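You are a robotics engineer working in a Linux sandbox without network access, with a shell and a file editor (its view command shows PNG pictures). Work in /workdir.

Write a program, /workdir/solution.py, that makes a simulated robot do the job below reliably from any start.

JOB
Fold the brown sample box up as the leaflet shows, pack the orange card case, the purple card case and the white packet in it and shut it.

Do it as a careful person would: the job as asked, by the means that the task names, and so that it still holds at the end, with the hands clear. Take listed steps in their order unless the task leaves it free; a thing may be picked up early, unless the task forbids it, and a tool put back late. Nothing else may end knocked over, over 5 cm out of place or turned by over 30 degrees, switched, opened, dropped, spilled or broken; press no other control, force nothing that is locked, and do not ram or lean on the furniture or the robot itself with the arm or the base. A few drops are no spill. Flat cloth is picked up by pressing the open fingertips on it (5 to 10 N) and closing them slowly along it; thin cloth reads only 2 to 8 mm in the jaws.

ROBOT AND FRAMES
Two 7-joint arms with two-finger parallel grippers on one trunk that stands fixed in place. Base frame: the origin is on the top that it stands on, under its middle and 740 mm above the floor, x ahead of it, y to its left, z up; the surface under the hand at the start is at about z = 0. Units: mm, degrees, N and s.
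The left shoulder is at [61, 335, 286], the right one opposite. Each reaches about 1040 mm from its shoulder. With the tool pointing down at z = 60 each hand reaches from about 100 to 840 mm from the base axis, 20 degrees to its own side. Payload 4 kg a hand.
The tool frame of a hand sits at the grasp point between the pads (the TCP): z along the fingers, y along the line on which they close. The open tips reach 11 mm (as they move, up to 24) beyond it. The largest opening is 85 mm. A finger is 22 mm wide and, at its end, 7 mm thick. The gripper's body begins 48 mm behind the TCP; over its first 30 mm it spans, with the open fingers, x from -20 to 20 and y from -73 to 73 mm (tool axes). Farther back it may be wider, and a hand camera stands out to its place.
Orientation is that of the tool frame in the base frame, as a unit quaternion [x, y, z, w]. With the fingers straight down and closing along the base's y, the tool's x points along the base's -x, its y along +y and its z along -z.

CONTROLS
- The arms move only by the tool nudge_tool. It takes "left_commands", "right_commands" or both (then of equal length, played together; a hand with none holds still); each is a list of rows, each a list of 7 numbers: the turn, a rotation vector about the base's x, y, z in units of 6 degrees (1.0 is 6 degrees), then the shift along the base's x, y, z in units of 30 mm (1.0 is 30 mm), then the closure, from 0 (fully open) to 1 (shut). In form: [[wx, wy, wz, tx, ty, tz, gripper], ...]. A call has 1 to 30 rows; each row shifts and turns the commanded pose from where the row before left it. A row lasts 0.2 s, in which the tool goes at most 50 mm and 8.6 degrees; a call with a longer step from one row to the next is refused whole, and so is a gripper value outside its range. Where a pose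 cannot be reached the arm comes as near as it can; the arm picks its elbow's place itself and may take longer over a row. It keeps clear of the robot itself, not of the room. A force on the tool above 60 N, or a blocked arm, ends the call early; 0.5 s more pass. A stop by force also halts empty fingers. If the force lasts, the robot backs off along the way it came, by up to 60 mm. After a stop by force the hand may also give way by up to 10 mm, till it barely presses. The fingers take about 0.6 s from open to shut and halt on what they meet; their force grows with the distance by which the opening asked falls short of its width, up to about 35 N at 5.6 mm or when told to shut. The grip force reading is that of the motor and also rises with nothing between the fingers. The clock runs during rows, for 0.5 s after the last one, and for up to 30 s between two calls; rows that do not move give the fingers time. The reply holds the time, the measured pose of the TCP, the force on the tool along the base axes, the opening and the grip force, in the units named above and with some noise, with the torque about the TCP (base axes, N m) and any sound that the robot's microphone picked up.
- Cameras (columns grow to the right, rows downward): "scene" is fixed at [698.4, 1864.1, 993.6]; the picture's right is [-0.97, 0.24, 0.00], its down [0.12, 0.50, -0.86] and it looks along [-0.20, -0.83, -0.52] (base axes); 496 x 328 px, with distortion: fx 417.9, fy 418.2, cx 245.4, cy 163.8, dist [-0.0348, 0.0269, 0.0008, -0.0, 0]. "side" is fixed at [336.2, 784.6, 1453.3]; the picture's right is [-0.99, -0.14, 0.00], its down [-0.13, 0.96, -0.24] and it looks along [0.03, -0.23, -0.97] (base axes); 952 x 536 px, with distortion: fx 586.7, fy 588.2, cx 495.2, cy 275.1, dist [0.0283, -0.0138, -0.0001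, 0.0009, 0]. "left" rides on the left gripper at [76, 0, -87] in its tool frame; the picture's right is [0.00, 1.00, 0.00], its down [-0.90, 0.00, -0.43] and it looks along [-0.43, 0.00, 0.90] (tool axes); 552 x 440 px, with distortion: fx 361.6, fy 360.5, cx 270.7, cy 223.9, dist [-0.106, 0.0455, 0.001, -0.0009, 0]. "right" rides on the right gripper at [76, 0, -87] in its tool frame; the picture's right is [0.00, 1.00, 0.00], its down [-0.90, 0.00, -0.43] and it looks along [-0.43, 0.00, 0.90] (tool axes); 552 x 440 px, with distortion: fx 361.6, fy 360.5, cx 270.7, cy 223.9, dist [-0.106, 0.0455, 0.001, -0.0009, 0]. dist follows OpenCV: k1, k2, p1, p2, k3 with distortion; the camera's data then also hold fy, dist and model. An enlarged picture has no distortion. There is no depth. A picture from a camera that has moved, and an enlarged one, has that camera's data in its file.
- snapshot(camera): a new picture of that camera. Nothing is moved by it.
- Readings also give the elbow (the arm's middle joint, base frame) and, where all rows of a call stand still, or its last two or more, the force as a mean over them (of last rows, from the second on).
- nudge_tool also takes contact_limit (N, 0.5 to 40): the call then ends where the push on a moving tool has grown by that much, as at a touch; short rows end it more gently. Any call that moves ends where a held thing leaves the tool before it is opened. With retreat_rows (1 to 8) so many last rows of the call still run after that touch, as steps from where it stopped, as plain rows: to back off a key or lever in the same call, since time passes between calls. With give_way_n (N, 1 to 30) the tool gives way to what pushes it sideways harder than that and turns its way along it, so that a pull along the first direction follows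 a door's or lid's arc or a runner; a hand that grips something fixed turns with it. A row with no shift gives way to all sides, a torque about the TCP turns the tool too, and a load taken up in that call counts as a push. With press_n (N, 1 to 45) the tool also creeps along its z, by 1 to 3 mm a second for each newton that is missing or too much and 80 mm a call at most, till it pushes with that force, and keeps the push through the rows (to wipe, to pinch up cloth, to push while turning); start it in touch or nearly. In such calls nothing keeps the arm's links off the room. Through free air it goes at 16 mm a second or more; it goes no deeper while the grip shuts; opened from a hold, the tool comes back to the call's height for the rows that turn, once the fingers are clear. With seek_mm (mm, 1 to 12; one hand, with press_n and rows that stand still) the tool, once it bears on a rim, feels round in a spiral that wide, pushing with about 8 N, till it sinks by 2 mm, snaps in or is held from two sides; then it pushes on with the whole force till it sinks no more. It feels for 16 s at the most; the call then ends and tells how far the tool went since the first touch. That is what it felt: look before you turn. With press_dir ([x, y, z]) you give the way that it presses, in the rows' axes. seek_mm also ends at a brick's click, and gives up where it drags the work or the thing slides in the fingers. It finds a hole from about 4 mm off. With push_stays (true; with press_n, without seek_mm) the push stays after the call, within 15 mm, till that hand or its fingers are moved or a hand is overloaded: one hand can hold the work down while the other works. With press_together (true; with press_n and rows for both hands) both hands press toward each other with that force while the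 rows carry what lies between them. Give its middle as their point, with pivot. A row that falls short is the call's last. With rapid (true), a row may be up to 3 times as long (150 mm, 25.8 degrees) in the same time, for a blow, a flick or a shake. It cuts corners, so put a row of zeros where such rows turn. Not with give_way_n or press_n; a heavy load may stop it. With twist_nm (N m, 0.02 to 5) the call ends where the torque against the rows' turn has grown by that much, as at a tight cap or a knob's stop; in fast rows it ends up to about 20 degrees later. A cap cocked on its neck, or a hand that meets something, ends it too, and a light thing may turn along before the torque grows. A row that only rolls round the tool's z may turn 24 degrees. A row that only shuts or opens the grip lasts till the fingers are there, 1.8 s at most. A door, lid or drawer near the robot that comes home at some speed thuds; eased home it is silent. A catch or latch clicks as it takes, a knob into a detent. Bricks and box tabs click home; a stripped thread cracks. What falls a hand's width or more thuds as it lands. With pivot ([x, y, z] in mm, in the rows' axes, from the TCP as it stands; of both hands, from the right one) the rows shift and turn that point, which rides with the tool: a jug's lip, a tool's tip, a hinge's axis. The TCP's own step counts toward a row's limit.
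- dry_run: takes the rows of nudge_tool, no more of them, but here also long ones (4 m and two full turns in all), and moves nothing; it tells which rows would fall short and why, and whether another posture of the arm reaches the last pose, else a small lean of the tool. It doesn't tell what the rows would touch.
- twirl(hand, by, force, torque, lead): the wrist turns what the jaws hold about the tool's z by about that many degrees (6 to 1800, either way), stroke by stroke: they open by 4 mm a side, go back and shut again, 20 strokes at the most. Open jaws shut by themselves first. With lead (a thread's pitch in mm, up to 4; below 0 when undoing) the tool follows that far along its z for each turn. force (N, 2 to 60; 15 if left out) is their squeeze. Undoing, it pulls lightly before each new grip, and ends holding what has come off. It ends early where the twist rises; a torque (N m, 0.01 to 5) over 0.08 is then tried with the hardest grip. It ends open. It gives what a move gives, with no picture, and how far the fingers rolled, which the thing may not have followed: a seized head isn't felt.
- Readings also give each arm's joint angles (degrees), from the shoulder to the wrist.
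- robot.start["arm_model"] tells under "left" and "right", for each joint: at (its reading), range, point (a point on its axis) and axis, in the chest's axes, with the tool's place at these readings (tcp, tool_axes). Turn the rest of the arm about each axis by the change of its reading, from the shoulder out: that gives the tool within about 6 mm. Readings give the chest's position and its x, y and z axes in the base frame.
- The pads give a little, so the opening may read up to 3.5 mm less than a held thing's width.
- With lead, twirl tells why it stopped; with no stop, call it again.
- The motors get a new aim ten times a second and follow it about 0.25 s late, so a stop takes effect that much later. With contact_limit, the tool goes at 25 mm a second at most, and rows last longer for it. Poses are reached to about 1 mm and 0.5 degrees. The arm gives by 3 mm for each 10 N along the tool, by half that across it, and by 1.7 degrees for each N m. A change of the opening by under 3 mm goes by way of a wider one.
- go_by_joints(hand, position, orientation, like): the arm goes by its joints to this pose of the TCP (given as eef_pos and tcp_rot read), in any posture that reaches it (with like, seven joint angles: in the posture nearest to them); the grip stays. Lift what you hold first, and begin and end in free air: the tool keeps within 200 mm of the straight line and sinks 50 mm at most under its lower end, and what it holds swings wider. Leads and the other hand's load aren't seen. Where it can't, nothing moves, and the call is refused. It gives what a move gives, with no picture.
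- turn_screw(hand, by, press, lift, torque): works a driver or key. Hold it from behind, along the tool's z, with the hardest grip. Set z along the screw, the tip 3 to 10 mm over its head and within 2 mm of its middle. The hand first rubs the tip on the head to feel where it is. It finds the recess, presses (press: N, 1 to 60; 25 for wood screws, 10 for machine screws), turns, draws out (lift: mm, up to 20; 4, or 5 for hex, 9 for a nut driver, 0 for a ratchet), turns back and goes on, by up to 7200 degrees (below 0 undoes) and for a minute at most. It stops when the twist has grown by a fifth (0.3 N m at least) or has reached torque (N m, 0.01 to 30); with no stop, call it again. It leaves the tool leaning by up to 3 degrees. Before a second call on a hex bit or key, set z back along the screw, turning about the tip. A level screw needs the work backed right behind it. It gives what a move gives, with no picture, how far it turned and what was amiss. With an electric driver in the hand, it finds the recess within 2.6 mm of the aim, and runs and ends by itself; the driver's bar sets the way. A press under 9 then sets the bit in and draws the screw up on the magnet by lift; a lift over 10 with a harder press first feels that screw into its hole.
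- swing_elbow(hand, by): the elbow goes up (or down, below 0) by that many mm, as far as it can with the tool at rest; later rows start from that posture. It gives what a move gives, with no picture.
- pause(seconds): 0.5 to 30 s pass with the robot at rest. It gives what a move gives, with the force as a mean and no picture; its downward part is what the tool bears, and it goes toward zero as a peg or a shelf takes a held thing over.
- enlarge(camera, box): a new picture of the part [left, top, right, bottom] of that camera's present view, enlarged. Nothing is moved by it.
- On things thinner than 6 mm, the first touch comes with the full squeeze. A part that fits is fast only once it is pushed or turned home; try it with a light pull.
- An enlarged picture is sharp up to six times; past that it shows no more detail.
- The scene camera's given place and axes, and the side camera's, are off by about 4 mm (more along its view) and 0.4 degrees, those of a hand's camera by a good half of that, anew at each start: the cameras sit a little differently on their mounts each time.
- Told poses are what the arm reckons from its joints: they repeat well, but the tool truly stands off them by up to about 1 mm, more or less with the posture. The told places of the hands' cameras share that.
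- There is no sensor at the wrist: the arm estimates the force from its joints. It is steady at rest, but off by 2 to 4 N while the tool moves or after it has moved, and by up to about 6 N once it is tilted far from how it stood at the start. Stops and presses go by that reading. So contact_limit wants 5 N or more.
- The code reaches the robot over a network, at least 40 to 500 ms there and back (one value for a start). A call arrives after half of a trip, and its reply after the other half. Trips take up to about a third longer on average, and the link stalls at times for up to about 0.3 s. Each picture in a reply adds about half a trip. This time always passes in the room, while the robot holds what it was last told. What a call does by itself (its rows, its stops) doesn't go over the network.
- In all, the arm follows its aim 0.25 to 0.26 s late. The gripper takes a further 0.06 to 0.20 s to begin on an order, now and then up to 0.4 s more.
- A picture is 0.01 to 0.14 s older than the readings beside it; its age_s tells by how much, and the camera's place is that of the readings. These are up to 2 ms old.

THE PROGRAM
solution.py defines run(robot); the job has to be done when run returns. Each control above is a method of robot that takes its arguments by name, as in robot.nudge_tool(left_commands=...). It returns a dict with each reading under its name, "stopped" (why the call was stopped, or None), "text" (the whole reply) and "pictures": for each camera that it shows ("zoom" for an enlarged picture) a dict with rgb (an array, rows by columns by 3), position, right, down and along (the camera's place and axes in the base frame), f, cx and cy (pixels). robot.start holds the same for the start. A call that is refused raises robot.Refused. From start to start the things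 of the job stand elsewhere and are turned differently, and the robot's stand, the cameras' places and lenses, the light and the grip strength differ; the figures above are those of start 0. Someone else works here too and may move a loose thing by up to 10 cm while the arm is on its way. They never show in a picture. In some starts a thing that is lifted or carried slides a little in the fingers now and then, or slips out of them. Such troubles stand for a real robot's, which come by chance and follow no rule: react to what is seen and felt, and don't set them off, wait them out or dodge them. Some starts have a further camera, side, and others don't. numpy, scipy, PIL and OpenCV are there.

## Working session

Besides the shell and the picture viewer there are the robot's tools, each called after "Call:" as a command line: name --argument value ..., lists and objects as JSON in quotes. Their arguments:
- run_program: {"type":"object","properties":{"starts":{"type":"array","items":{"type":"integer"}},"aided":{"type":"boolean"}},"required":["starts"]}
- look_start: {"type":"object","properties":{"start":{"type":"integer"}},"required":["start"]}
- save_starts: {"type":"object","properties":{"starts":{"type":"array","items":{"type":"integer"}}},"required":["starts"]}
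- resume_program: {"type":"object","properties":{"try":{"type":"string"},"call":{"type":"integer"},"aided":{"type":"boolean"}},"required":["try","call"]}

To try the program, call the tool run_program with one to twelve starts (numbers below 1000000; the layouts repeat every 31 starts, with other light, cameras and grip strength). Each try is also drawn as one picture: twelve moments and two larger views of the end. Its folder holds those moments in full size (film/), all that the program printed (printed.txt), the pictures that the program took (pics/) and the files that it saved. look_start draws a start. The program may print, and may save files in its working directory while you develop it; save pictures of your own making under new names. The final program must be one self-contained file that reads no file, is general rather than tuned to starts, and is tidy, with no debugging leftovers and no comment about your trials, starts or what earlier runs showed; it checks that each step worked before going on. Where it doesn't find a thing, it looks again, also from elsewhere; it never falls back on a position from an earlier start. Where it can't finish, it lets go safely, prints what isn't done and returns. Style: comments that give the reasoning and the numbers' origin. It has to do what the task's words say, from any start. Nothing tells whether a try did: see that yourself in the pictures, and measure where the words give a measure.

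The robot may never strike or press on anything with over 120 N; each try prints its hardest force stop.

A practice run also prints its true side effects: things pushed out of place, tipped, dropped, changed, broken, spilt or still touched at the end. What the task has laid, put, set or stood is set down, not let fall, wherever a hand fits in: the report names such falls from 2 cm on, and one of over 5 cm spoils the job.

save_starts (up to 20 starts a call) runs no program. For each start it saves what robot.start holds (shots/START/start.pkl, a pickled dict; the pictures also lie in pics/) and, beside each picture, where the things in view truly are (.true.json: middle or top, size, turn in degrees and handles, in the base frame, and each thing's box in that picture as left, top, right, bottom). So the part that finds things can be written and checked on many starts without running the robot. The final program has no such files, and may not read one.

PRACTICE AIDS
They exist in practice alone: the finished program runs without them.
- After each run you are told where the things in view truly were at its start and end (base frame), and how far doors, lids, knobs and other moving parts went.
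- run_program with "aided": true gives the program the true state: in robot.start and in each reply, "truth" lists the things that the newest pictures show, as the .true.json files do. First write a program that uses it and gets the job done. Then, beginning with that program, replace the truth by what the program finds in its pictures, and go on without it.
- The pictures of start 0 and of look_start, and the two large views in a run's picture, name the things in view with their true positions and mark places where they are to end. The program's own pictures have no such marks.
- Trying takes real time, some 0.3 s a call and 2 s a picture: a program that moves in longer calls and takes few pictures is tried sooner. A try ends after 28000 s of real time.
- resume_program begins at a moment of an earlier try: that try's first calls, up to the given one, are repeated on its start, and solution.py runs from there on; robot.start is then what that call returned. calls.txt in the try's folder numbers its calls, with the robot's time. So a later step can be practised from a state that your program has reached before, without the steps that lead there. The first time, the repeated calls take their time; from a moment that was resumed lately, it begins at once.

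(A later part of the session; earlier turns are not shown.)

```bash
cd /workdir && cat src/d_hands.py src/e_plan.py src/f_strokes.py src/g_work.py
```

```text
# ---------------------------------------------------------------- moving the hands

# How far the tip yields (mm per N), measured by pressing it on the table and against an edge.
GIVE_ALONG, GIVE_ACROSS = 0.36, 0.74
LEAST_APART = 0.0                # between the two arms' balls, which are a little oversize


def yielding(axes, force):
    """How far beyond a contact the tool has to be sent to push on it with this force."""
    along = axes[:, 2]
    return GIVE_ACROSS * force + (GIVE_ALONG - GIVE_ACROSS) * along * (along @ force)


class Pose:
    """A place of the TCP, the tool's axes and the opening of the jaws."""

    def __init__(self, tcp, axes, gap=0.0):
        self.tcp, self.axes, self.gap = np.array(tcp, float), np.array(axes, float), float(gap)

    @classmethod
    def of_tip(cls, tip, axes, gap=0.0):
        return cls(tip - tip_reach(gap) * axes[:, 2], axes, gap)

    @property
    def tip(self):
        return self.tcp + tip_reach(self.gap) * self.axes[:, 2]

    def shifted(self, shift):
        return Pose(self.tcp + shift, self.axes, self.gap)

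    def lifted_to(self, height):
        return self.shifted(max(0.0, height - self.tip[2]) * Z)

    def opened(self, gap):
        return Pose(self.tcp, self.axes, gap)

    def placed(self, box):
        """This pose of the box's frame in the base frame."""
        return Pose(box.point(self.tcp), box.axes @ self.axes, self.gap)


def between(a, b, step=45.0, turning=8.0):
    """Poses that lead straight from a to b (b included), one for each row of 0.2 s."""
    spin = turn_vector(b.axes @ a.axes.T)
    count = max(1, math.ceil(max(np.linalg.norm(b.tcp - a.tcp) / step, np.linalg.norm(spin) / turning) - 1e-6))
    return [Pose(a.tcp + (b.tcp - a.tcp) * t, turn(spin * t) @ a.axes, a.gap + (b.gap - a.gap) * t)
            for t in np.arange(1, count + 1) / count]


def shape_of(hand, poses):
    return arm_shape(hand, [p.tcp for p in poses], [p.axes for p in poses], max(p.gap for p in poses))


def to_polar(hand, pose):
    """Distance and bearing from the shoulder, height, camera's side and lean. Straight lines
    in these terms go round the arm's base and never roll the wrist through its limit."""
    up = -pose.axes[:, 2]
    lean = unit(up * (1, 1, 0)) * np.degrees(np.arccos(min(1.0, up[2])))
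    out = pose.tcp - SHOULDER[hand]
    camera = bearing((turn(np.cross(lean, Z)) @ pose.axes)[:, 0])
    return np.array([math.hypot(*out[:2]), bearing(out), pose.tcp[2], wrap(camera - bearing(out)), *lean[:2]])


def from_polar(hand, polar):
    polar = np.atleast_2d(polar)
    tcp = SHOULDER[hand] * (1, 1, 0) + polar[:, :1] * level(polar[:, 1]) + polar[:, 2:3] * Z
    return tcp, downward(polar[:, 1] + polar[:, 3], np.column_stack([polar[:, 4:], np.zeros(len(polar))]))


def polar_rows(a, b):
    """How many rows a straight line in polar terms takes."""
    d = b - a
    shift = math.hypot(d[0], math.radians(d[1]) * max(a[0], b[0]), d[2])
    return max(shift / 44, math.hypot(d[1] + d[3], d[4], d[5]) / 8.0, 1e-3)


class Hands:
    """Sends rows to the robot and keeps track of the commanded poses."""

    def __init__(self, robot):
        self.robot = robot
        self.reply = robot.start
        self.aim = {hand: self.measured(hand) for hand in HANDS}

    def measured(self, hand):
        return Pose(self.reply[hand + "_eef_pos"], Rotation.from_quat(self.reply[hand + "_tcp_rot"]).as_matrix(),
                    np.clip(self.reply[hand + "_finger_gap"], 0, FULL_GAP))

    def force(self, hand):
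        return np.array(self.reply[hand + "_wrist_force"], float)

    def shape(self, hand):
        """The arm's balls as it stands."""
        pose = self.measured(hand)
        return arm_shape(hand, pose.tcp, pose.axes, pose.gap, np.array(self.reply[hand + "_elbow"], float))[0][0]

    def call(self, name, **arguments):
        reply = getattr(self.robot, name)(**arguments)
        if "left_eef_pos" in reply:
            self.reply = reply
        return reply

    def follow(self, hand, poses, **options):
        """Goes through the poses, a row for each, more where they lie far apart.
        Returns None, or the reason why the hand stopped or fell short."""
        path = [self.aim[hand]]
        for pose in poses:
            path += between(path[-1], pose, 49.0, 8.5)
        for first in range(0, len(path) - 1, 30):
            part = path[first:first + 31]
            rows = [[*map(float, turn_vector(b.axes @ a.axes.T) / 6), *map(float, (b.tcp - a.tcp) / 30),
                     float(np.clip(1 - b.gap / FULL_GAP, 0, 1))] for a, b in zip(part, part[1:])]
            reply = self.call("nudge_tool", **{hand + "_commands": rows}, **options)
            self.aim[hand] = part[-1]
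            if reply["stopped"] or "out of reach" in reply["text"]:
                # The robot then takes the measured pose as the commanded one.
                self.aim[hand] = self.measured(hand).opened(part[-1].gap)
                return reply["stopped"] or "out of reach"
        return None

    def go(self, hand, pose, step=45.0, **options):
        return self.follow(hand, between(self.aim[hand], pose, step), **options)

    def route(self, hand, goal, room, cloud, then=(), other=None):
        """Poses that lead to the goal clear of the room, of the other arm and of the balls in
        `cloud`, or None. The other arm must also be clear of the poses that follow `then`.
        Tried are the direct way, ways over the top, and random detours."""
        other = self.shape(OTHER[hand]) if other is None else other
        if gaps(shape_of(hand, [goal, *then])[0][:, :-4], other).min() < LEAST_APART:
            return None
        start = self.aim[hand]
        gap = max(start.gap, goal.gap)
        a, b = to_polar(hand, start), to_polar(hand, goal)

        def freedom(polar):
            balls, slack = arm_shape(hand, *from_polar(hand, polar), gap)
            return np.min([slack + 10, room.gaps(balls), gaps(balls[:, :-4], other),
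                           gaps(balls[:, :FINGER_BALLS + 7], cloud)], axis=0)

        def raised(polar, height):
            return np.array([*polar[:2], max(polar[2], height), *polar[3:]])

        ways = [[a, b]] + [[a, raised(a, height), raised(b, height), b] for height in (130, 190, 260, 340, 420)]
        chance = np.random.default_rng(0)
        for _ in range(250):
            height = chance.uniform(110, 450)
            via = raised(a + (b - a) * chance.uniform(-0.1, 1.1, 6), height) + chance.normal(0, (90, 10, 0, 25, 5, 5))
            ways.append([a, raised(a, height * chance.uniform(0.3, 1)), via, raised(b, height * chance.uniform(0.3, 1)), b])
        # A hand that stands close to something must be able to leave, and to arrive.
        leaving, arriving = np.minimum(freedom([a, b]) - 3, 15.0)
        for way in sorted(ways, key=lambda way: sum(map(polar_rows, way, way[1:]))):
            polar = np.vstack([np.linspace(p, q, math.ceil(polar_rows(p, q)) + 1)[1:]
                               for p, q in zip(way, way[1:]) if np.any(p != q)] or [b])
            rows = np.arange(len(polar))
            needed = np.minimum(15.0, np.minimum(leaving + 2 * rows, arriving + 2 * rows[::-1]))
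            if np.all(freedom(polar) >= needed):
                return [Pose(tcp, axes, goal.gap) for tcp, axes in zip(*from_polar(hand, polar))]
        return None


# ---------------------------------------------------------------- sharing a fold between the hands

HOVER = 75.0                     # height of the fingertips before and after a stroke
AMPLE = 35.0                     # more clearance than this counts for nothing


class Stroke:
    """One fold, in the box's frame: `ways` are the paths that the working hand may take,
    `holds` the points where the other one may pin the box, `stages` the folds on the way."""

    def __init__(self, name, ways, holds, stages, press=30.0):
        self.name, self.ways, self.stages, self.press = name, ways, stages, press
        self.holds = np.array(holds, float)
        self.keys = [key_poses(way) for way in ways]


def key_poses(way):
    """A few poses that stand for a path when its clearance is reckoned."""
    keys = [way[0]]
    for pose in way:
        if min(np.linalg.norm(pose.tcp - key.tcp) + 150 * np.abs(pose.axes - key.axes).max() for key in keys) > 28:
            keys.append(pose)
    return keys


def pressing_pose(point, axes):
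    """The shut fingers touching a level face at this point."""
    return Pose.of_tip(point + tip_extent(axes, Z) * Z, axes)


LEANS = [np.zeros(3)] + [size * level(side) for size in (14, 28, 40) for side in range(0, 360, 45)]


def holding_choices(hand, stroke, box, room, rolls):
    """Every way for this hand to pin the box: poses, balls, freedom and awkwardness."""
    points = box.point(stroke.holds)
    facing = bearing(points.mean(0) - SHOULDER[hand])
    rolls, leans = (np.array(v) for v in zip(*[(roll, lean) for roll in rolls for lean in LEANS]))
    axes = np.tile(downward(facing + rolls, leans @ turn(facing * Z).T), (len(points), 1, 1))
    tips = np.repeat(points, len(rolls), axis=0)
    awkward = np.tile(0.2 * np.linalg.norm(leans, axis=1) + 0.02 * np.abs(rolls), len(points))
    balls, freedom = arm_shape(hand, tips + 4 * Z - tip_reach(0) * axes[:, :, 2], axes)
    keep = freedom > 0
    tips, axes, balls, freedom, awkward = (v[keep] for v in (tips, axes, balls, freedom, awkward))
    if len(tips):
        freedom = np.minimum(freedom, room.gaps(balls))
        card = np.vstack([box.folded(stage).cloud() for stage in stroke.stages])
        card = card[card[:, 2] > points[0, 2] + 6]
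        if len(card):
            freedom = np.minimum(freedom, gaps(balls[:, :FINGER_BALLS + 7], as_balls(card)) + 15)
    return tips, axes, balls, freedom, awkward


class Share:
    """Which hand works along which path, and where the other one presses."""

    def __init__(self, score, worker=None, way=None, hold=None):
        self.score, self.worker, self.way, self.hold = score, worker, way, hold


def share(stroke, box, room, held=None, rolls=(-120, -90, -60, -30, 0, 30, 60, 90, 120), at_least=0.0):
    """The roomiest way to do a stroke. `held` is (hand, pose) of a hold that may be kept."""
    best = Share(at_least)
    for worker in HANDS:
        holder = OTHER[worker]
        paths = []
        for way, keys in zip(stroke.ways, stroke.keys):
            balls, slack = shape_of(worker, [key.placed(box) for key in keys])
            if slack.min() > at_least:
                camera = wrap(bearing(box.axes @ keys[0].axes[:, 0]) - bearing(box.point(keys[0].tcp) - SHOULDER[worker]))
                paths.append((min(AMPLE, slack.min(), room.gaps(balls).min()), 0.02 * abs(camera), way, balls))
        paths = [path for path in paths if path[0] - path[1] > best.score]
        if not paths:
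            continue
        tips, axes, holding, freedom, awkward = holding_choices(holder, stroke, box, room, rolls)
        if held and held[0] == holder and len(tips):
            # A hold that stays keeps the box where it was measured.
            apart = np.linalg.norm(tips - held[1].tip, axis=1) + 100 * np.abs(axes - held[1].axes).max(axis=(1, 2))
            awkward = np.where(apart == apart.min(), awkward - 8 * (apart < 25), awkward)
        for free, cost, way, balls in sorted(paths, key=lambda path: path[1] - path[0]):
            hope = np.minimum(freedom, free) - awkward - cost
            order = np.argsort(-hope)
            for first in range(0, len(order), 40):
                batch = order[first:first + 40]
                if hope[batch[0]] <= best.score:
                    break
                apart = gaps(holding[batch], balls[:, :-4]) + 10
                scores = np.minimum(hope[batch], apart - awkward[batch] - cost)
                if scores.max() > best.score:
                    i = batch[scores.argmax()]
                    best = Share(scores.max(), worker, way, pressing_pose(tips[i], axes[i]))
    return best


# ---------------------------------------------------------------- the folding strokes (box frame)

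def facing_pose(point, facing, axes):
    """The upright shut fingers, touching this point with the rim that looks along `facing`."""
    return Pose.of_tip(point - tip_extent(axes, facing) * facing, axes)


def linked(corners):
    """A path through (pose, mm per row) pairs."""
    way = [corners[0][0]]
    for pose, step in corners[1:]:
        way += between(way[-1], pose, step)
    return way


def prising_way(hinge, away, length, push, axes):
    """Raises a panel that lies flat to 45 degrees. No finger gets under it, so the fingertip
    stands on the table, pushes on the cut edge along the panel and lifts it by friction."""
    def at(angle, force):
        radial = cos(angle) * away + sin(angle) * Z
        edge = hinge + length * radial + sin(angle) * away - 0.6 * Z
        return facing_pose(edge + yielding(axes, -force * radial), -away, axes)

    beside = at(0, 0).shifted(7 * away)
    way = linked([(beside.lifted_to(HOVER), 0), (beside.lifted_to(12), 32), (beside, 5), (beside, 5), (at(0, push), 4)])
    return way + [way[-1]] + [at(angle, push) for angle in range(5, 46, 5)]


def raising_way(hinge, away, length, axes, overlap=13.0):
    """Lets the prised panel fall back to about 16 degrees, meets its edge again with the side
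    of the fingers, `overlap` mm above their tips, and pushes it upright."""
    def at(angle, force):
        edge = hinge + length * cos(angle) * away + CARD / 2 * away + max(1.0, length * sin(angle) - overlap) * Z
        return facing_pose(edge + yielding(axes, -force * away), -away, axes)

    clear = at(14, 0).shifted(5 * away)
    high = clear.lifted_to(length * sin(35))
    return (between(high.shifted(-8 * away), high, 8) + between(high, clear, 14) + [clear]
            + [at(angle, 5) for angle in (20, 26, 32, 39, 46, 54, 62, 71, 80, 90)])


def overfolding_way(hinge, away, radius, end, force, axes):
    """Presses a standing panel on inward to `end` degrees, then lets it come back."""
    def at(angle, push):
        outward = sin(angle) * away - cos(angle) * Z
        face = hinge + CARD / 2 * (Z + outward) + radius * (cos(angle) * away + sin(angle) * Z)
        return facing_pose(face + yielding(axes, -push * outward), -away, axes)

    way = [at(angle, force) for angle in np.linspace(98, end, round((end - 90) / 8))]
    way += [way[-1]] * 2 + [at(angle, 0) for angle in np.arange(end - 20, 60, -20)]
    return way + between(way[-1], way[-1].shifted(6 * away).lifted_to(HOVER), 30)


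def square_tools(away):
    """Upright tools that meet an edge with a flat face of the fingers."""
    return [downward(bearing(away) + quarter) for quarter in (0, 90, 180, 270)]


def flap_way(hinge, away, length, push, end, axes):
    radius = length - 13
    return (prising_way(hinge, away, length, push, axes) + raising_way(hinge, away, length, axes)
            + overfolding_way(hinge, away, radius, end, 3.5, axes))


def side_stroke(side):
    """A crease springs back to 0.63 * (furthest angle - 15 degrees), so the side goes to 137
    and rests at 77. Further in, its ears would be bent outward on the flat walls."""
    s = SIDES[side]
    ways = [flap_way(np.array([s * HALF_X, 0, 0]), s * X, WALL, 15, 137, axes) for axes in square_tools(s * X)]
    holds = [(s * x, y, CARD) for x in (-55, -20, 15) for y in (-25, 0, 25)]
    return Stroke(side + " side", ways, holds, [{side + " side": angle} for angle in (90, 137)])


def ear_stroke(side, end):
    """The fingers sweep round the ear's upright crease to 150 degrees; it rests at about 85."""
    s, e = SIDES[side], {"front": -1, "back": 1}[end]
    name = f"{side} {end} ear"
    hinge = np.array([s * HALF_X, e * EAR_Y, 8.0])

    def way(axes):
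        def at(angle, radius=36):
            along, outward = e * cos(angle) * Y - s * sin(angle) * X, s * cos(angle) * X + e * sin(angle) * Y
            return facing_pose(hinge + radius * along + 0.5 * outward, -outward, axes)
        beside = at(0).shifted(s * 20 * X)
        path = linked([(beside.lifted_to(HOVER), 0), (beside.lifted_to(20), 30), (beside, 8), (at(0), 8)])
        path += [at(angle) for angle in range(10, 151, 10)] + [at(150)] * 2 + [at(angle) for angle in (125, 100, 75, 60)]
        return path + between(path[-1], path[-1].lifted_to(HOVER), 30)

    holds = [(s * x, -e * y, CARD) for x in (-70, -35, 0) for y in (-25, 5, 35)]
    return Stroke(name, [way(downward(camera)) for camera in range(0, 360, 45)], holds, [{name: 90}], press=15)


def front_wall_stroke():
    """Front wall, wall top and inner wall go up as one panel, by the edge between the tabs."""
    length = WALL + TOP + INNER
    ways = []
    for x in (-30, 0, 30):
        for axes in square_tools(-Y):
            hinge = np.array([x, -HALF_Y, 0])
            way = prising_way(hinge, -Y, length, 11, axes) + raising_way(hinge, -Y, length, axes)
            ways.append(way + [way[-1]] * 2)
    holds = [(x, y, CARD) for x in (-35, 0, 35) for y in (15, 35)]
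    return Stroke("front wall", ways, holds, [{"front wall": 90}])


# ---------------------------------------------------------------- doing the folds

class Job:
    def __init__(self, robot):
        self.hands = Hands(robot)
        self.room = Room()
        self.box = None
        self.held = None         # (hand, pose of touch) while a hand pins the box

    def cloud(self):
        return as_balls(self.box.cloud())

    def travel(self, hand, goal, then=()):
        way = self.hands.route(hand, goal, self.room, self.cloud(), then)
        if way is None:
            self.make_way(OTHER[hand], hand, goal, then)
            way = self.hands.route(hand, goal, self.room, self.cloud(), then)
        if way is None:
            raise Trouble(f"no clear way for the {hand} hand")
        stop = self.hands.follow(hand, way)
        if stop:
            raise Trouble(f"the {hand} hand was stopped on its way: {stop}")

    def make_way(self, hand, mover, goal, then):
        """Takes this hand to the nearest place from which the other one can get to its goal."""
        if self.held and self.held[0] == hand:
            self.let_go()
        now = to_polar(hand, self.hands.aim[hand])
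        places = np.array([(radius, side, height, roll, 0, 0) for radius in (330, 430, 530) for side in range(-120, 121, 15)
                           for height in (150, 280) for roll in (-60, 0, 60)], float)
        tcp, axes = from_polar(hand, places)
        balls, slack = arm_shape(hand, tcp, axes)
        wanted = np.vstack([self.hands.shape(mover), *shape_of(mover, [goal, *then])[0]])
        apart = gaps(balls[:, :-4], wanted)
        free = np.min([slack, self.room.gaps(balls), apart - 40, gaps(balls[:, :FINGER_BALLS + 7], self.cloud())], axis=0) > 25
        cost = np.array([polar_rows(now, place) for place in places]) - np.minimum(apart, 200) / 30
        for i in sorted(np.flatnonzero(free), key=lambda i: cost[i])[:12]:
            if self.hands.route(mover, goal, self.room, self.cloud(), then, balls[i]):
                way = self.hands.route(hand, Pose(tcp[i], axes[i], self.hands.aim[hand].gap), self.room, self.cloud())
                if way and not self.hands.follow(hand, way):
                    return
        raise Trouble(f"no place to take the {hand} hand out of the way")

    def hold(self, hand, touch, force):
        """Pins the box to the table with the shut fingers."""
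        kept = (self.held and self.held[0] == hand and np.linalg.norm(self.held[1].tcp - touch.tcp) < 8
                and np.linalg.norm(turn_vector(self.held[1].axes @ touch.axes.T)) < 12)
        way = []
        if kept:
            touch = self.held[1]
        else:
            self.let_go()
            self.travel(hand, touch.lifted_to(HOVER), [touch])
            way = between(self.hands.aim[hand], touch.shifted(6 * Z), 30)
        pressed = touch.shifted(yielding(touch.axes, -force * Z))
        stop = self.hands.follow(hand, way + between(way[-1] if way else self.hands.aim[hand], pressed, 4))
        self.held = hand, touch
        if stop:
            raise Trouble(f"the {hand} hand could not pin the box: {stop}")

    def let_go(self):
        if self.held:
            hand, touch = self.held
            self.held = None
            self.hands.follow(hand, linked([(self.hands.aim[hand], 0), (touch.shifted(4 * Z), 6), (touch.lifted_to(HOVER), 35)])[1:])

    def perform(self, stroke):
        plan = share(stroke, self.box, self.room, self.held)
        if plan.worker is None:
            raise Trouble(f"no room to fold the {stroke.name}")
        self.plan = plan
        way = [pose.placed(self.box) for pose in plan.way]
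        self.hold(OTHER[plan.worker], plan.hold, stroke.press)
        self.travel(plan.worker, way[0])
        self.hold(OTHER[plan.worker], plan.hold, stroke.press)
        return self.hands.follow(plan.worker, way[1:])
```

```bash
cd /workdir && cat src/h_view.py src/i_room.py dev/dev.py dev/e10.py dev/e11.py tools/off.py tools/mont.py
```

```text
# ---------------------------------------------------------------- pictures

class View:
    """A picture with its camera, the colours in it, and the part that the robot hides."""

    def __init__(self, picture, robot_balls):
        self.rgb = np.asarray(picture["rgb"])[..., :3]
        self.position = np.array(picture["position"], float)
        self.axes = np.array([picture["right"], picture["down"], picture["along"]], float)
        self.focus = np.array([picture["f"], picture.get("fy") or picture["f"]], float)
        self.centre = np.array([picture["cx"], picture["cy"]], float)
        self.lens = np.array(picture.get("dist") if picture.get("dist") is not None else np.zeros(5), float)
        self.size = np.array(self.rgb.shape[1::-1])

        # Logarithms turn light and colour cast into offsets, and the blue table gives those.
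        # Relative to it, warmth is 0.45 on white, 1.0 on the card and above 1.2 on orange;
        # green is below -0.3 on purple and near 0 on everything else but orange.
        self.smooth = cv2.GaussianBlur(self.rgb.astype(np.float32), (0, 0), 0.7)
        red, green, blue = np.moveaxis(np.log(self.smooth + 3), -1, 0)
        colours = np.stack([red - blue, green - (red + blue) / 2, (red + green + blue) / 3])
        table = (colours[0] < -0.2) & (np.abs(colours[1] - 0.02) < 0.08) & (colours[2] > 3.4)
        reference = np.median(colours[:, table], axis=1) if table.mean() > 0.01 else np.array([-0.4, 0.02, 4.4])
        self.warmth, self.green, self.light = colours - reference[:, None, None]

        self.hidden = np.zeros(self.warmth.shape, np.uint8)
        for ball in robot_balls:
            self.hide(ball)
        self.hidden = self.hidden > 0
        self.blue = (np.abs(self.warmth) < 0.2) & (np.abs(self.green) < 0.09) & (self.light > -1.0)
        self.brown = (self.warmth > 0.8) & (self.warmth < 1.55) & (np.abs(self.green - 0.06) < 0.09) & (self.light > -1.3)
        self.white = (np.abs(self.warmth - 0.47) < 0.17) & (np.abs(self.green) < 0.08) & (self.light > 0.35)

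    def hide(self, ball):
        toward = ball[:3] - self.position
        distance = np.linalg.norm(toward)
        if distance > ball[3] + 15 and toward @ self.axes[2] > 0:
            side = unit(np.cross(toward, self.axes[1]))
            ring = np.outer(cos(np.arange(0, 360, 20)), side) + np.outer(sin(np.arange(0, 360, 20)), np.cross(unit(toward), side))
            self.paint(self.hidden, ball[:3] + ring * ball[3] * distance / math.sqrt(distance ** 2 - ball[3] ** 2))

    def paint(self, canvas, outline, value=1):
        cv2.fillPoly(canvas, [np.round(self.pixels(outline) * 8).astype(np.int32)], value, shift=3)

    def pixels(self, points):
        seen = (np.asarray(points, float) - self.position) @ self.axes.T
        x, y = np.moveaxis(np.clip(seen[..., :2] / np.maximum(seen[..., 2:], 1.0), -20, 20), -1, 0)
        k1, k2, p1, p2, k3 = self.lens
        square = np.minimum(x * x + y * y, 1.5)     # the lens model holds inside the picture only
        scale = 1 + square * (k1 + square * (k2 + square * k3))
        bent = np.stack([x * scale + 2 * p1 * x * y + p2 * (square + 2 * x * x),
                         y * scale + 2 * p2 * x * y + p1 * (square + 2 * y * y)], axis=-1)
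        return bent * self.focus + self.centre

    def on_level(self, pixels, height):
        """Where the rays through these pixels meet a level plane."""
        matrix = np.array([[self.focus[0], 0, self.centre[0]], [0, self.focus[1], self.centre[1]], [0, 0, 1]])
        flat = cv2.undistortPoints(np.asarray(pixels, float).reshape(-1, 1, 2), matrix, self.lens).reshape(-1, 2)
        rays = np.column_stack([flat, np.ones(len(flat))]) @ self.axes
        return self.position + rays * ((height - self.position[2]) / np.minimum(rays[:, 2:], -1e-3))

    def sample(self, image, pixels, outside=0.0):
        """An image's values at these pixels."""
        flat = np.asarray(pixels, np.float32).reshape(-1, 2)
        padded = np.resize(flat, (len(flat) // 1000 + 1, 1000, 2))      # remap wants a modest 2-d array
        values = cv2.remap(np.asarray(image, np.float32), padded, None, cv2.INTER_LINEAR,
                           borderMode=cv2.BORDER_CONSTANT, borderValue=outside)
        return values.ravel()[:len(flat)].reshape(np.shape(pixels)[:-1])

    def evidence(self, mask, points):
        """1 where the mask covers a point's picture, -1 where not, 0 where it is not seen."""
        return self.sample((2.0 * mask - 1) * ~self.hidden, self.pixels(points))


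# ---------------------------------------------------------------- finding the room

LEAFLET_HALF_WIDTH, LEAFLET_DEPTH, LEAFLET_RUN, LEAFLET_HEIGHT = 210.0, 193.0, 135.0, 265.0


def grid(xs, ys):
    """Points on the table's plane, x along the columns."""
    x, y = np.meshgrid(xs, ys)
    return np.stack([x, y, np.zeros_like(x)], axis=-1).astype(float)


def best_run(values):
    """The stretch of a sequence with the largest sum."""
    sums = np.concatenate([[0], np.cumsum(values)])
    end = np.argmax(sums - np.minimum.accumulate(sums))
    return np.argmin(sums[:end + 1]), end


def find_table(views):
    """The rectangle that holds the most blue and the least floor and wall. Returns its edges as
    rows of outward normal and offset, the two long ones first, or None."""
    cell = 8.0
    ticks = np.arange(-1500, 1500, cell)
    blue, beyond = 0, 0
    for view in views:
        # Card, paper and the robot may hide the table; they speak neither for nor against it.
        things = cv2.dilate((view.brown | view.white | view.hidden).astype(np.uint8), np.ones((5, 5), np.uint8)) > 0
        pixels = view.pixels(grid(ticks, ticks))
        blue = np.maximum(blue, view.sample(view.blue & ~view.hidden, pixels))
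        beyond = np.maximum(beyond, view.sample(~view.blue & ~things, pixels))
    if blue.sum() * cell ** 2 < 1e5:
        return None
    evidence = np.where(blue > 0.5, 1.0, -0.02 - beyond).astype(np.float32)

    def fit(yaw):
        middle = -ticks[0] / cell
        turned = cv2.warpAffine(evidence, cv2.getRotationMatrix2D((middle, middle), yaw, 1), evidence.shape, borderValue=-0.02)
        rows = best_run(np.maximum(turned, 0).sum(1) - 10)
        for _ in range(3):
            columns = best_run(turned[slice(*rows)].sum(0))
            rows = best_run(turned[:, slice(*columns)].sum(1))
        (left, right), (low, high) = (ticks[0] + (np.array(run) - 0.5) * cell for run in (columns, rows))
        edges = np.column_stack([level(yaw + np.array([0, 180, 90, 270])), [right, -left, high, -low]])
        return turned[slice(*rows), slice(*columns)].sum(), edges if right - left < high - low else edges[[2, 3, 0, 1]]

    return max(map(fit, np.arange(0, 90, 0.75)), key=lambda result: result[0])[1]


def find_leaflet(views, table):
    """The leaflet is a white, printed board that leans back. Its frame: origin at the middle of
    its lower edge, y to the back. Returns the frame and how well it fits (0 to 1)."""
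    def board(xs, ups):
        return np.array([(x * LEAFLET_HALF_WIDTH, up * LEAFLET_RUN, up * LEAFLET_HEIGHT) for x in xs for up in ups])

    inside = board(np.linspace(-0.94, 0.94, 9), np.linspace(0.04, 0.96, 6))
    around = np.vstack([board((-1.08, 1.08), np.linspace(0.1, 0.9, 6)), board(np.linspace(-0.9, 0.9, 9), (1.08,)),
                        [(x, -15, 0) for x in np.linspace(-190, 190, 9)]])
    papers = []
    for view in views:
        reach = max(3, round(75 * view.focus[0] / np.linalg.norm(view.position)))
        closed = cv2.morphologyEx(view.white.astype(np.uint8), cv2.MORPH_CLOSE, cv2.getStructuringElement(cv2.MORPH_ELLIPSE, (reach, reach)))
        printed = cv2.dilate((view.brown & (closed > 0)).astype(np.uint8), np.ones((2 * reach, 2 * reach), np.uint8))
        papers.append((2.0 * (closed & printed) - 1) * ~view.hidden)

    def fit(places):
        frames = turn(np.outer(places[:, 2], Z))
        points = (places * (1, 1, 0))[:, None] + np.vstack([inside, around]) @ frames.transpose(0, 2, 1)
        total = 0
        for view, paper in zip(views, papers):
            values = view.sample(paper, view.pixels(points))
            squarely = dot(unit(view.position - points[:, 0]), frames @ unit((0, -LEAFLET_HEIGHT, LEAFLET_RUN)))
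            in_front = np.clip(squarely / 0.4, 0, 1)
            total = total + in_front * (2 * values[:, :len(inside)].mean(1) - values[:, len(inside):].mean(1)) / 3
        return total / len(views)

    # It stands toward the back of the table and is read from the front, whichever edge that is.
    spots = grid(*[np.arange(-1300, 1300, 20)] * 2).reshape(-1, 3)
    depths = table[:, 3] - spots @ table[:, :3].T
    places = np.vstack([spots[(depths.min(1) > 0) & (depths[:, edge] < 400)] + (0, 0, bearing(table[edge]) - 90 + askew)
                        for edge in (0, 1) for askew in range(-48, 49, 8)])
    best = places[fit(places).argmax()]
    for step in (12, 6, 3):
        places = best + np.stack(np.meshgrid(*[np.arange(-2, 3)] * 3), axis=-1).reshape(-1, 3) * (step, step, step / 4)
        best = places[fit(places).argmax()]
    return Box(*best), fit(best[None])[0]


def leaflet_solid(frame):
    slope = unit((0, -LEAFLET_HEIGHT, LEAFLET_RUN))
    faces = [(X, LEAFLET_HALF_WIDTH), (-X, LEAFLET_HALF_WIDTH), (Y, LEAFLET_DEPTH), (Z, LEAFLET_HEIGHT), (slope, 0), (-Y, 0)]
    return np.array([[*(frame.axes @ normal), offset + frame.axes @ normal @ frame.origin] for normal, offset in faces])


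# ---- development only
import builtins, os, pickle, time
def print(*a):
    with open('log.txt','a') as f: builtins.print(*a,file=f)
SH={'left side':'LS','right side':'RS','left front ear':'LFE','right front ear':'RFE','left back ear':'LBE','right back ear':'RBE','front wall':'FW','wall top':'WT','inner wall':'IW','back wall':'BW','lid':'LID','left lid wing':'LW','right lid wing':'RW','lid flap':'FL'}
NCALL=[0]; JOB=[None]
_call=Hands.call
def call(self,name,**k):
    save_state(); NCALL[0]+=1
    r=_call(self,name,**k)
    for l in r['text'].splitlines():
        if any(w in l for w in('sound','heard','click','thud','short','stopped','leant','out of reach')): print('   TEXT',NCALL[0],l[:200])
    return r
Hands.call=call
def save_state():
    j=JOB[0]
    if j is None: return
    os.makedirs('state',exist_ok=True)
    def plain(o):
        if isinstance(o,(Pose,Box,Room)) or type(o).__name__ in('Item','Share'): return {'__c':type(o).__name__,**{k:plain(v) for k,v in o.__dict__.items()}}
        if isinstance(o,dict): return {k:plain(v) for k,v in o.items()}
        if isinstance(o,(list,tuple)): return type(o)(plain(v) for v in o)
        return o
    d={k:plain(v) for k,v in j.__dict__.items() if k not in('hands','eyes')}
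    pickle.dump((NCALL[0],plain(j.hands.aim),d),open('state/%d.pkl'%NCALL[0],'wb'))
def begin(robot):
    j=Job(robot); JOB[0]=j
    if RESUME:
        def back(o):
            if isinstance(o,dict) and '__c' in o:
                x=object.__new__(globals()[o['__c']]); x.__dict__.update({k:back(v) for k,v in o.items() if k!='__c'}); return x
            if isinstance(o,dict): return {k:back(v) for k,v in o.items()}
            if isinstance(o,(list,tuple)): return type(o)(back(v) for v in o)
            return o
        NCALL[0],aim,d=pickle.loads(RESUME); j.hands.aim=back(aim); j.__dict__.update(back(d))
    return j
def truth(j,cam=None):
    r=j.hands.call('snapshot',camera=cam) if cam else j.hands.reply
    return {t['name']:t for t in r.get('truth',[])}
def true_box(j,cam=None,old=None):
    T=truth(j,cam); b=T.get('brown sample box')
    if not b: return old
    folds=dict(old.folds) if old else {}
    folds.update({k:T['brown sample box '+k]['now'] for k in SH if 'brown sample box '+k in T})
    B=Box(*b['centre'][:2],b['yaw'],folds); A=[[0,0]];P=[b['centre'][:2]]
    PIV={'left side':(-121.5,0),'right side':(121.5,0),'front wall':(0,-71.5),'back wall':(0,71.5)}
    for k,q in PIV.items():
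        if 'brown sample box '+k in T: A.append(q); P.append(T['brown sample box '+k]['pivot'][:2])
    if len(A)>2 and b['tilt']<3:
        A=np.array(A,float);P=np.array(P,float);a=A-A.mean(0);p=P-P.mean(0)
        yaw=math.degrees(math.atan2((a[:,0]*p[:,1]-a[:,1]*p[:,0]).sum(),(a*p).sum()))
        yaw=b['yaw']+np.clip(wrap(yaw-b['yaw']),-.5,.5)
        B=Box(*(P.mean(0)-turn(yaw*Z)[:2,:2]@A.mean(0)),yaw,folds)
    B.tilt=b['tilt']
    return B
def show(j,tag,cam=None,hands=HANDS):
    B=true_box(j,cam); H=j.hands
    o=f"[{NCALL[0]}] {tag} t={H.reply['clock']:.0f}"
    if B:
        o+=f" box {B.origin[:2].round(1).tolist()} y{B.yaw:.1f}"+(f" TILT{B.tilt}" if B.tilt else '')+' '+' '.join(f'{SH[k]}={v:.0f}' for k,v in B.folds.items() if abs(v)>=1.5)
    F=j.box
    for h in hands:
        m=H.measured(h)
        o+=f" | {h[0]} {F.local(m.tip).round(1).tolist()} f{(H.force(h)@F.axes).round().astype(int).tolist()}"+(f" g{m.gap:.1f}" if m.gap>.5 else '')
    print(o); save_state()
def show_plan(j):
    p=j.plan; q=to_polar(OTHER[p.worker],p.hold)
    print(f"   plan {p.score:.0f} worker {p.worker} cam {bearing(p.way[0].axes[:,0]):.0f} hold {j.box.local(p.hold.tip).round().tolist()} roll {q[3]:.0f} lean {(np.array([*q[4:],0])@j.box.axes)[:2].round().tolist()}")
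def raw_start(j):
    for h in HANDS:
        a=to_polar(h,j.hands.aim[h]); b=a.copy(); b[3]=np.clip(b[3],-60,60)
        j.hands.follow(h,[Pose(p,R,0) for p,R in zip(*from_polar(h,np.linspace(a,b,16)))])
def trace(j,k,n=3,start=0,cam='side'):
    plan=share(k,j.box,j.room,j.held); j.plan=plan; show_plan(j)
    way=[p.placed(j.box) for p in plan.way]
    j.hold(OTHER[plan.worker],plan.hold,k.press); j.travel(plan.worker,way[0]); j.hold(OTHER[plan.worker],plan.hold,k.press)
    show(j,'ready',cam); way=way[1:]
    if start: j.hands.follow(plan.worker,way[:start]); show(j,str(start),hands=[plan.worker])
    for i in range(start,len(way),n):
        r=j.hands.follow(plan.worker,way[i:i+n]); show(j,f"{i+n} aim {j.box.local(way[i:i+n][-1].tip).round(1).tolist()} {r or ''}",hands=[plan.worker])
def run(robot):
    j=begin(robot); j.box=true_box(j,'side'); raw_start(j)
    for k in [side_stroke('left'),side_stroke('right'),ear_stroke('left','front'),ear_stroke('right','front'),front_wall_stroke()]:
        r=j.perform(k); show_plan(j); show(j,f'{k.name} {r}','side'); j.box=true_box(j,None,j.box)
def run(robot):
    j=begin(robot); j.box=true_box(j,'side'); raw_start(j)
    trace(j,side_stroke('left'),2,7)
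import sys,json,pickle,glob,time,builtins
import numpy as np
exec(''.join(open(f).read() for f in sorted(glob.glob('/workdir/src/*.py'))))
POSES=json.load(open('/workdir/tools/poses.json'))
class FakeRobot:
    def __init__(s,n): s.start=pickle.load(open(f'/workdir/shots/{n}/start.pkl','rb'))
def start_views(n,cams=('scene','side')):
    r=FakeRobot(n); H=Hands(r); balls=np.vstack([H.shape(h) for h in HANDS]+[MAST_BALLS])
    return [View(r.start['pictures'][c],balls) for c in cams if c in r.start['pictures']]
def truths(n):
    T={}
    for f in glob.glob(f'/workdir/shots/{n}/pics/*.true.json'):
        for t in json.load(open(f))['things']: T[t['name']]=t
    return T
def sheet(ims,nx,w,name='/workdir/tmp/m.png'):
    ims=[cv2.resize(i,(w,int(w*ims[0].shape[0]/ims[0].shape[1])),interpolation=cv2.INTER_AREA) for i in ims]
    while len(ims)%nx: ims.append(ims[0]*0)
    cv2.imwrite(name,np.vstack([np.hstack(ims[i:i+nx]) for i in range(0,len(ims),nx)])[...,::-1])
def line(im,v,P,c,closed=True,k=1):
    P=np.array(P,float); Q=np.vstack([np.linspace(a,b,8) for a,b in zip(P,np.roll(P,-1,0) if closed else P[1:])])
    cv2.polylines(im,[np.round(((v.pixels(Q)+.5)*k-.5)*8).astype(np.int32)],False,c,1,cv2.LINE_AA,3)
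def corners(T):
    return [np.r_[np.linalg.solve(np.array([T[i,:2],T[(i+1)%4,:2]]),[T[i,3],T[(i+1)%4,3]]),0] for i in range(4)]
#!/usr/bin/env python3
import sys,glob
from PIL import Image, ImageDraw
# mont.py cols width files...
nx=int(sys.argv[1]); w=int(sys.argv[2]); fs=sys.argv[3:]
ims=[]
for f in fs:
    m=Image.open(f).convert('RGB'); m=m.resize((w,int(m.height*w/m.width)),Image.LANCZOS); ImageDraw.Draw(m).text((3,3),f.split('/')[-1],fill=(255,255,0)); ims.append(m)
rows=[ims[i:i+nx] for i in range(0,len(ims),nx)]
M=Image.new('RGB',(nx*w,sum(max(m.height for m in r) for r in rows))); y=0
for r in rows:
    for i,m in enumerate(r): M.paste(m,(i*w,y))
    y+=max(m.height for m in r)
M.save('/workdir/tmp/m.png')
```

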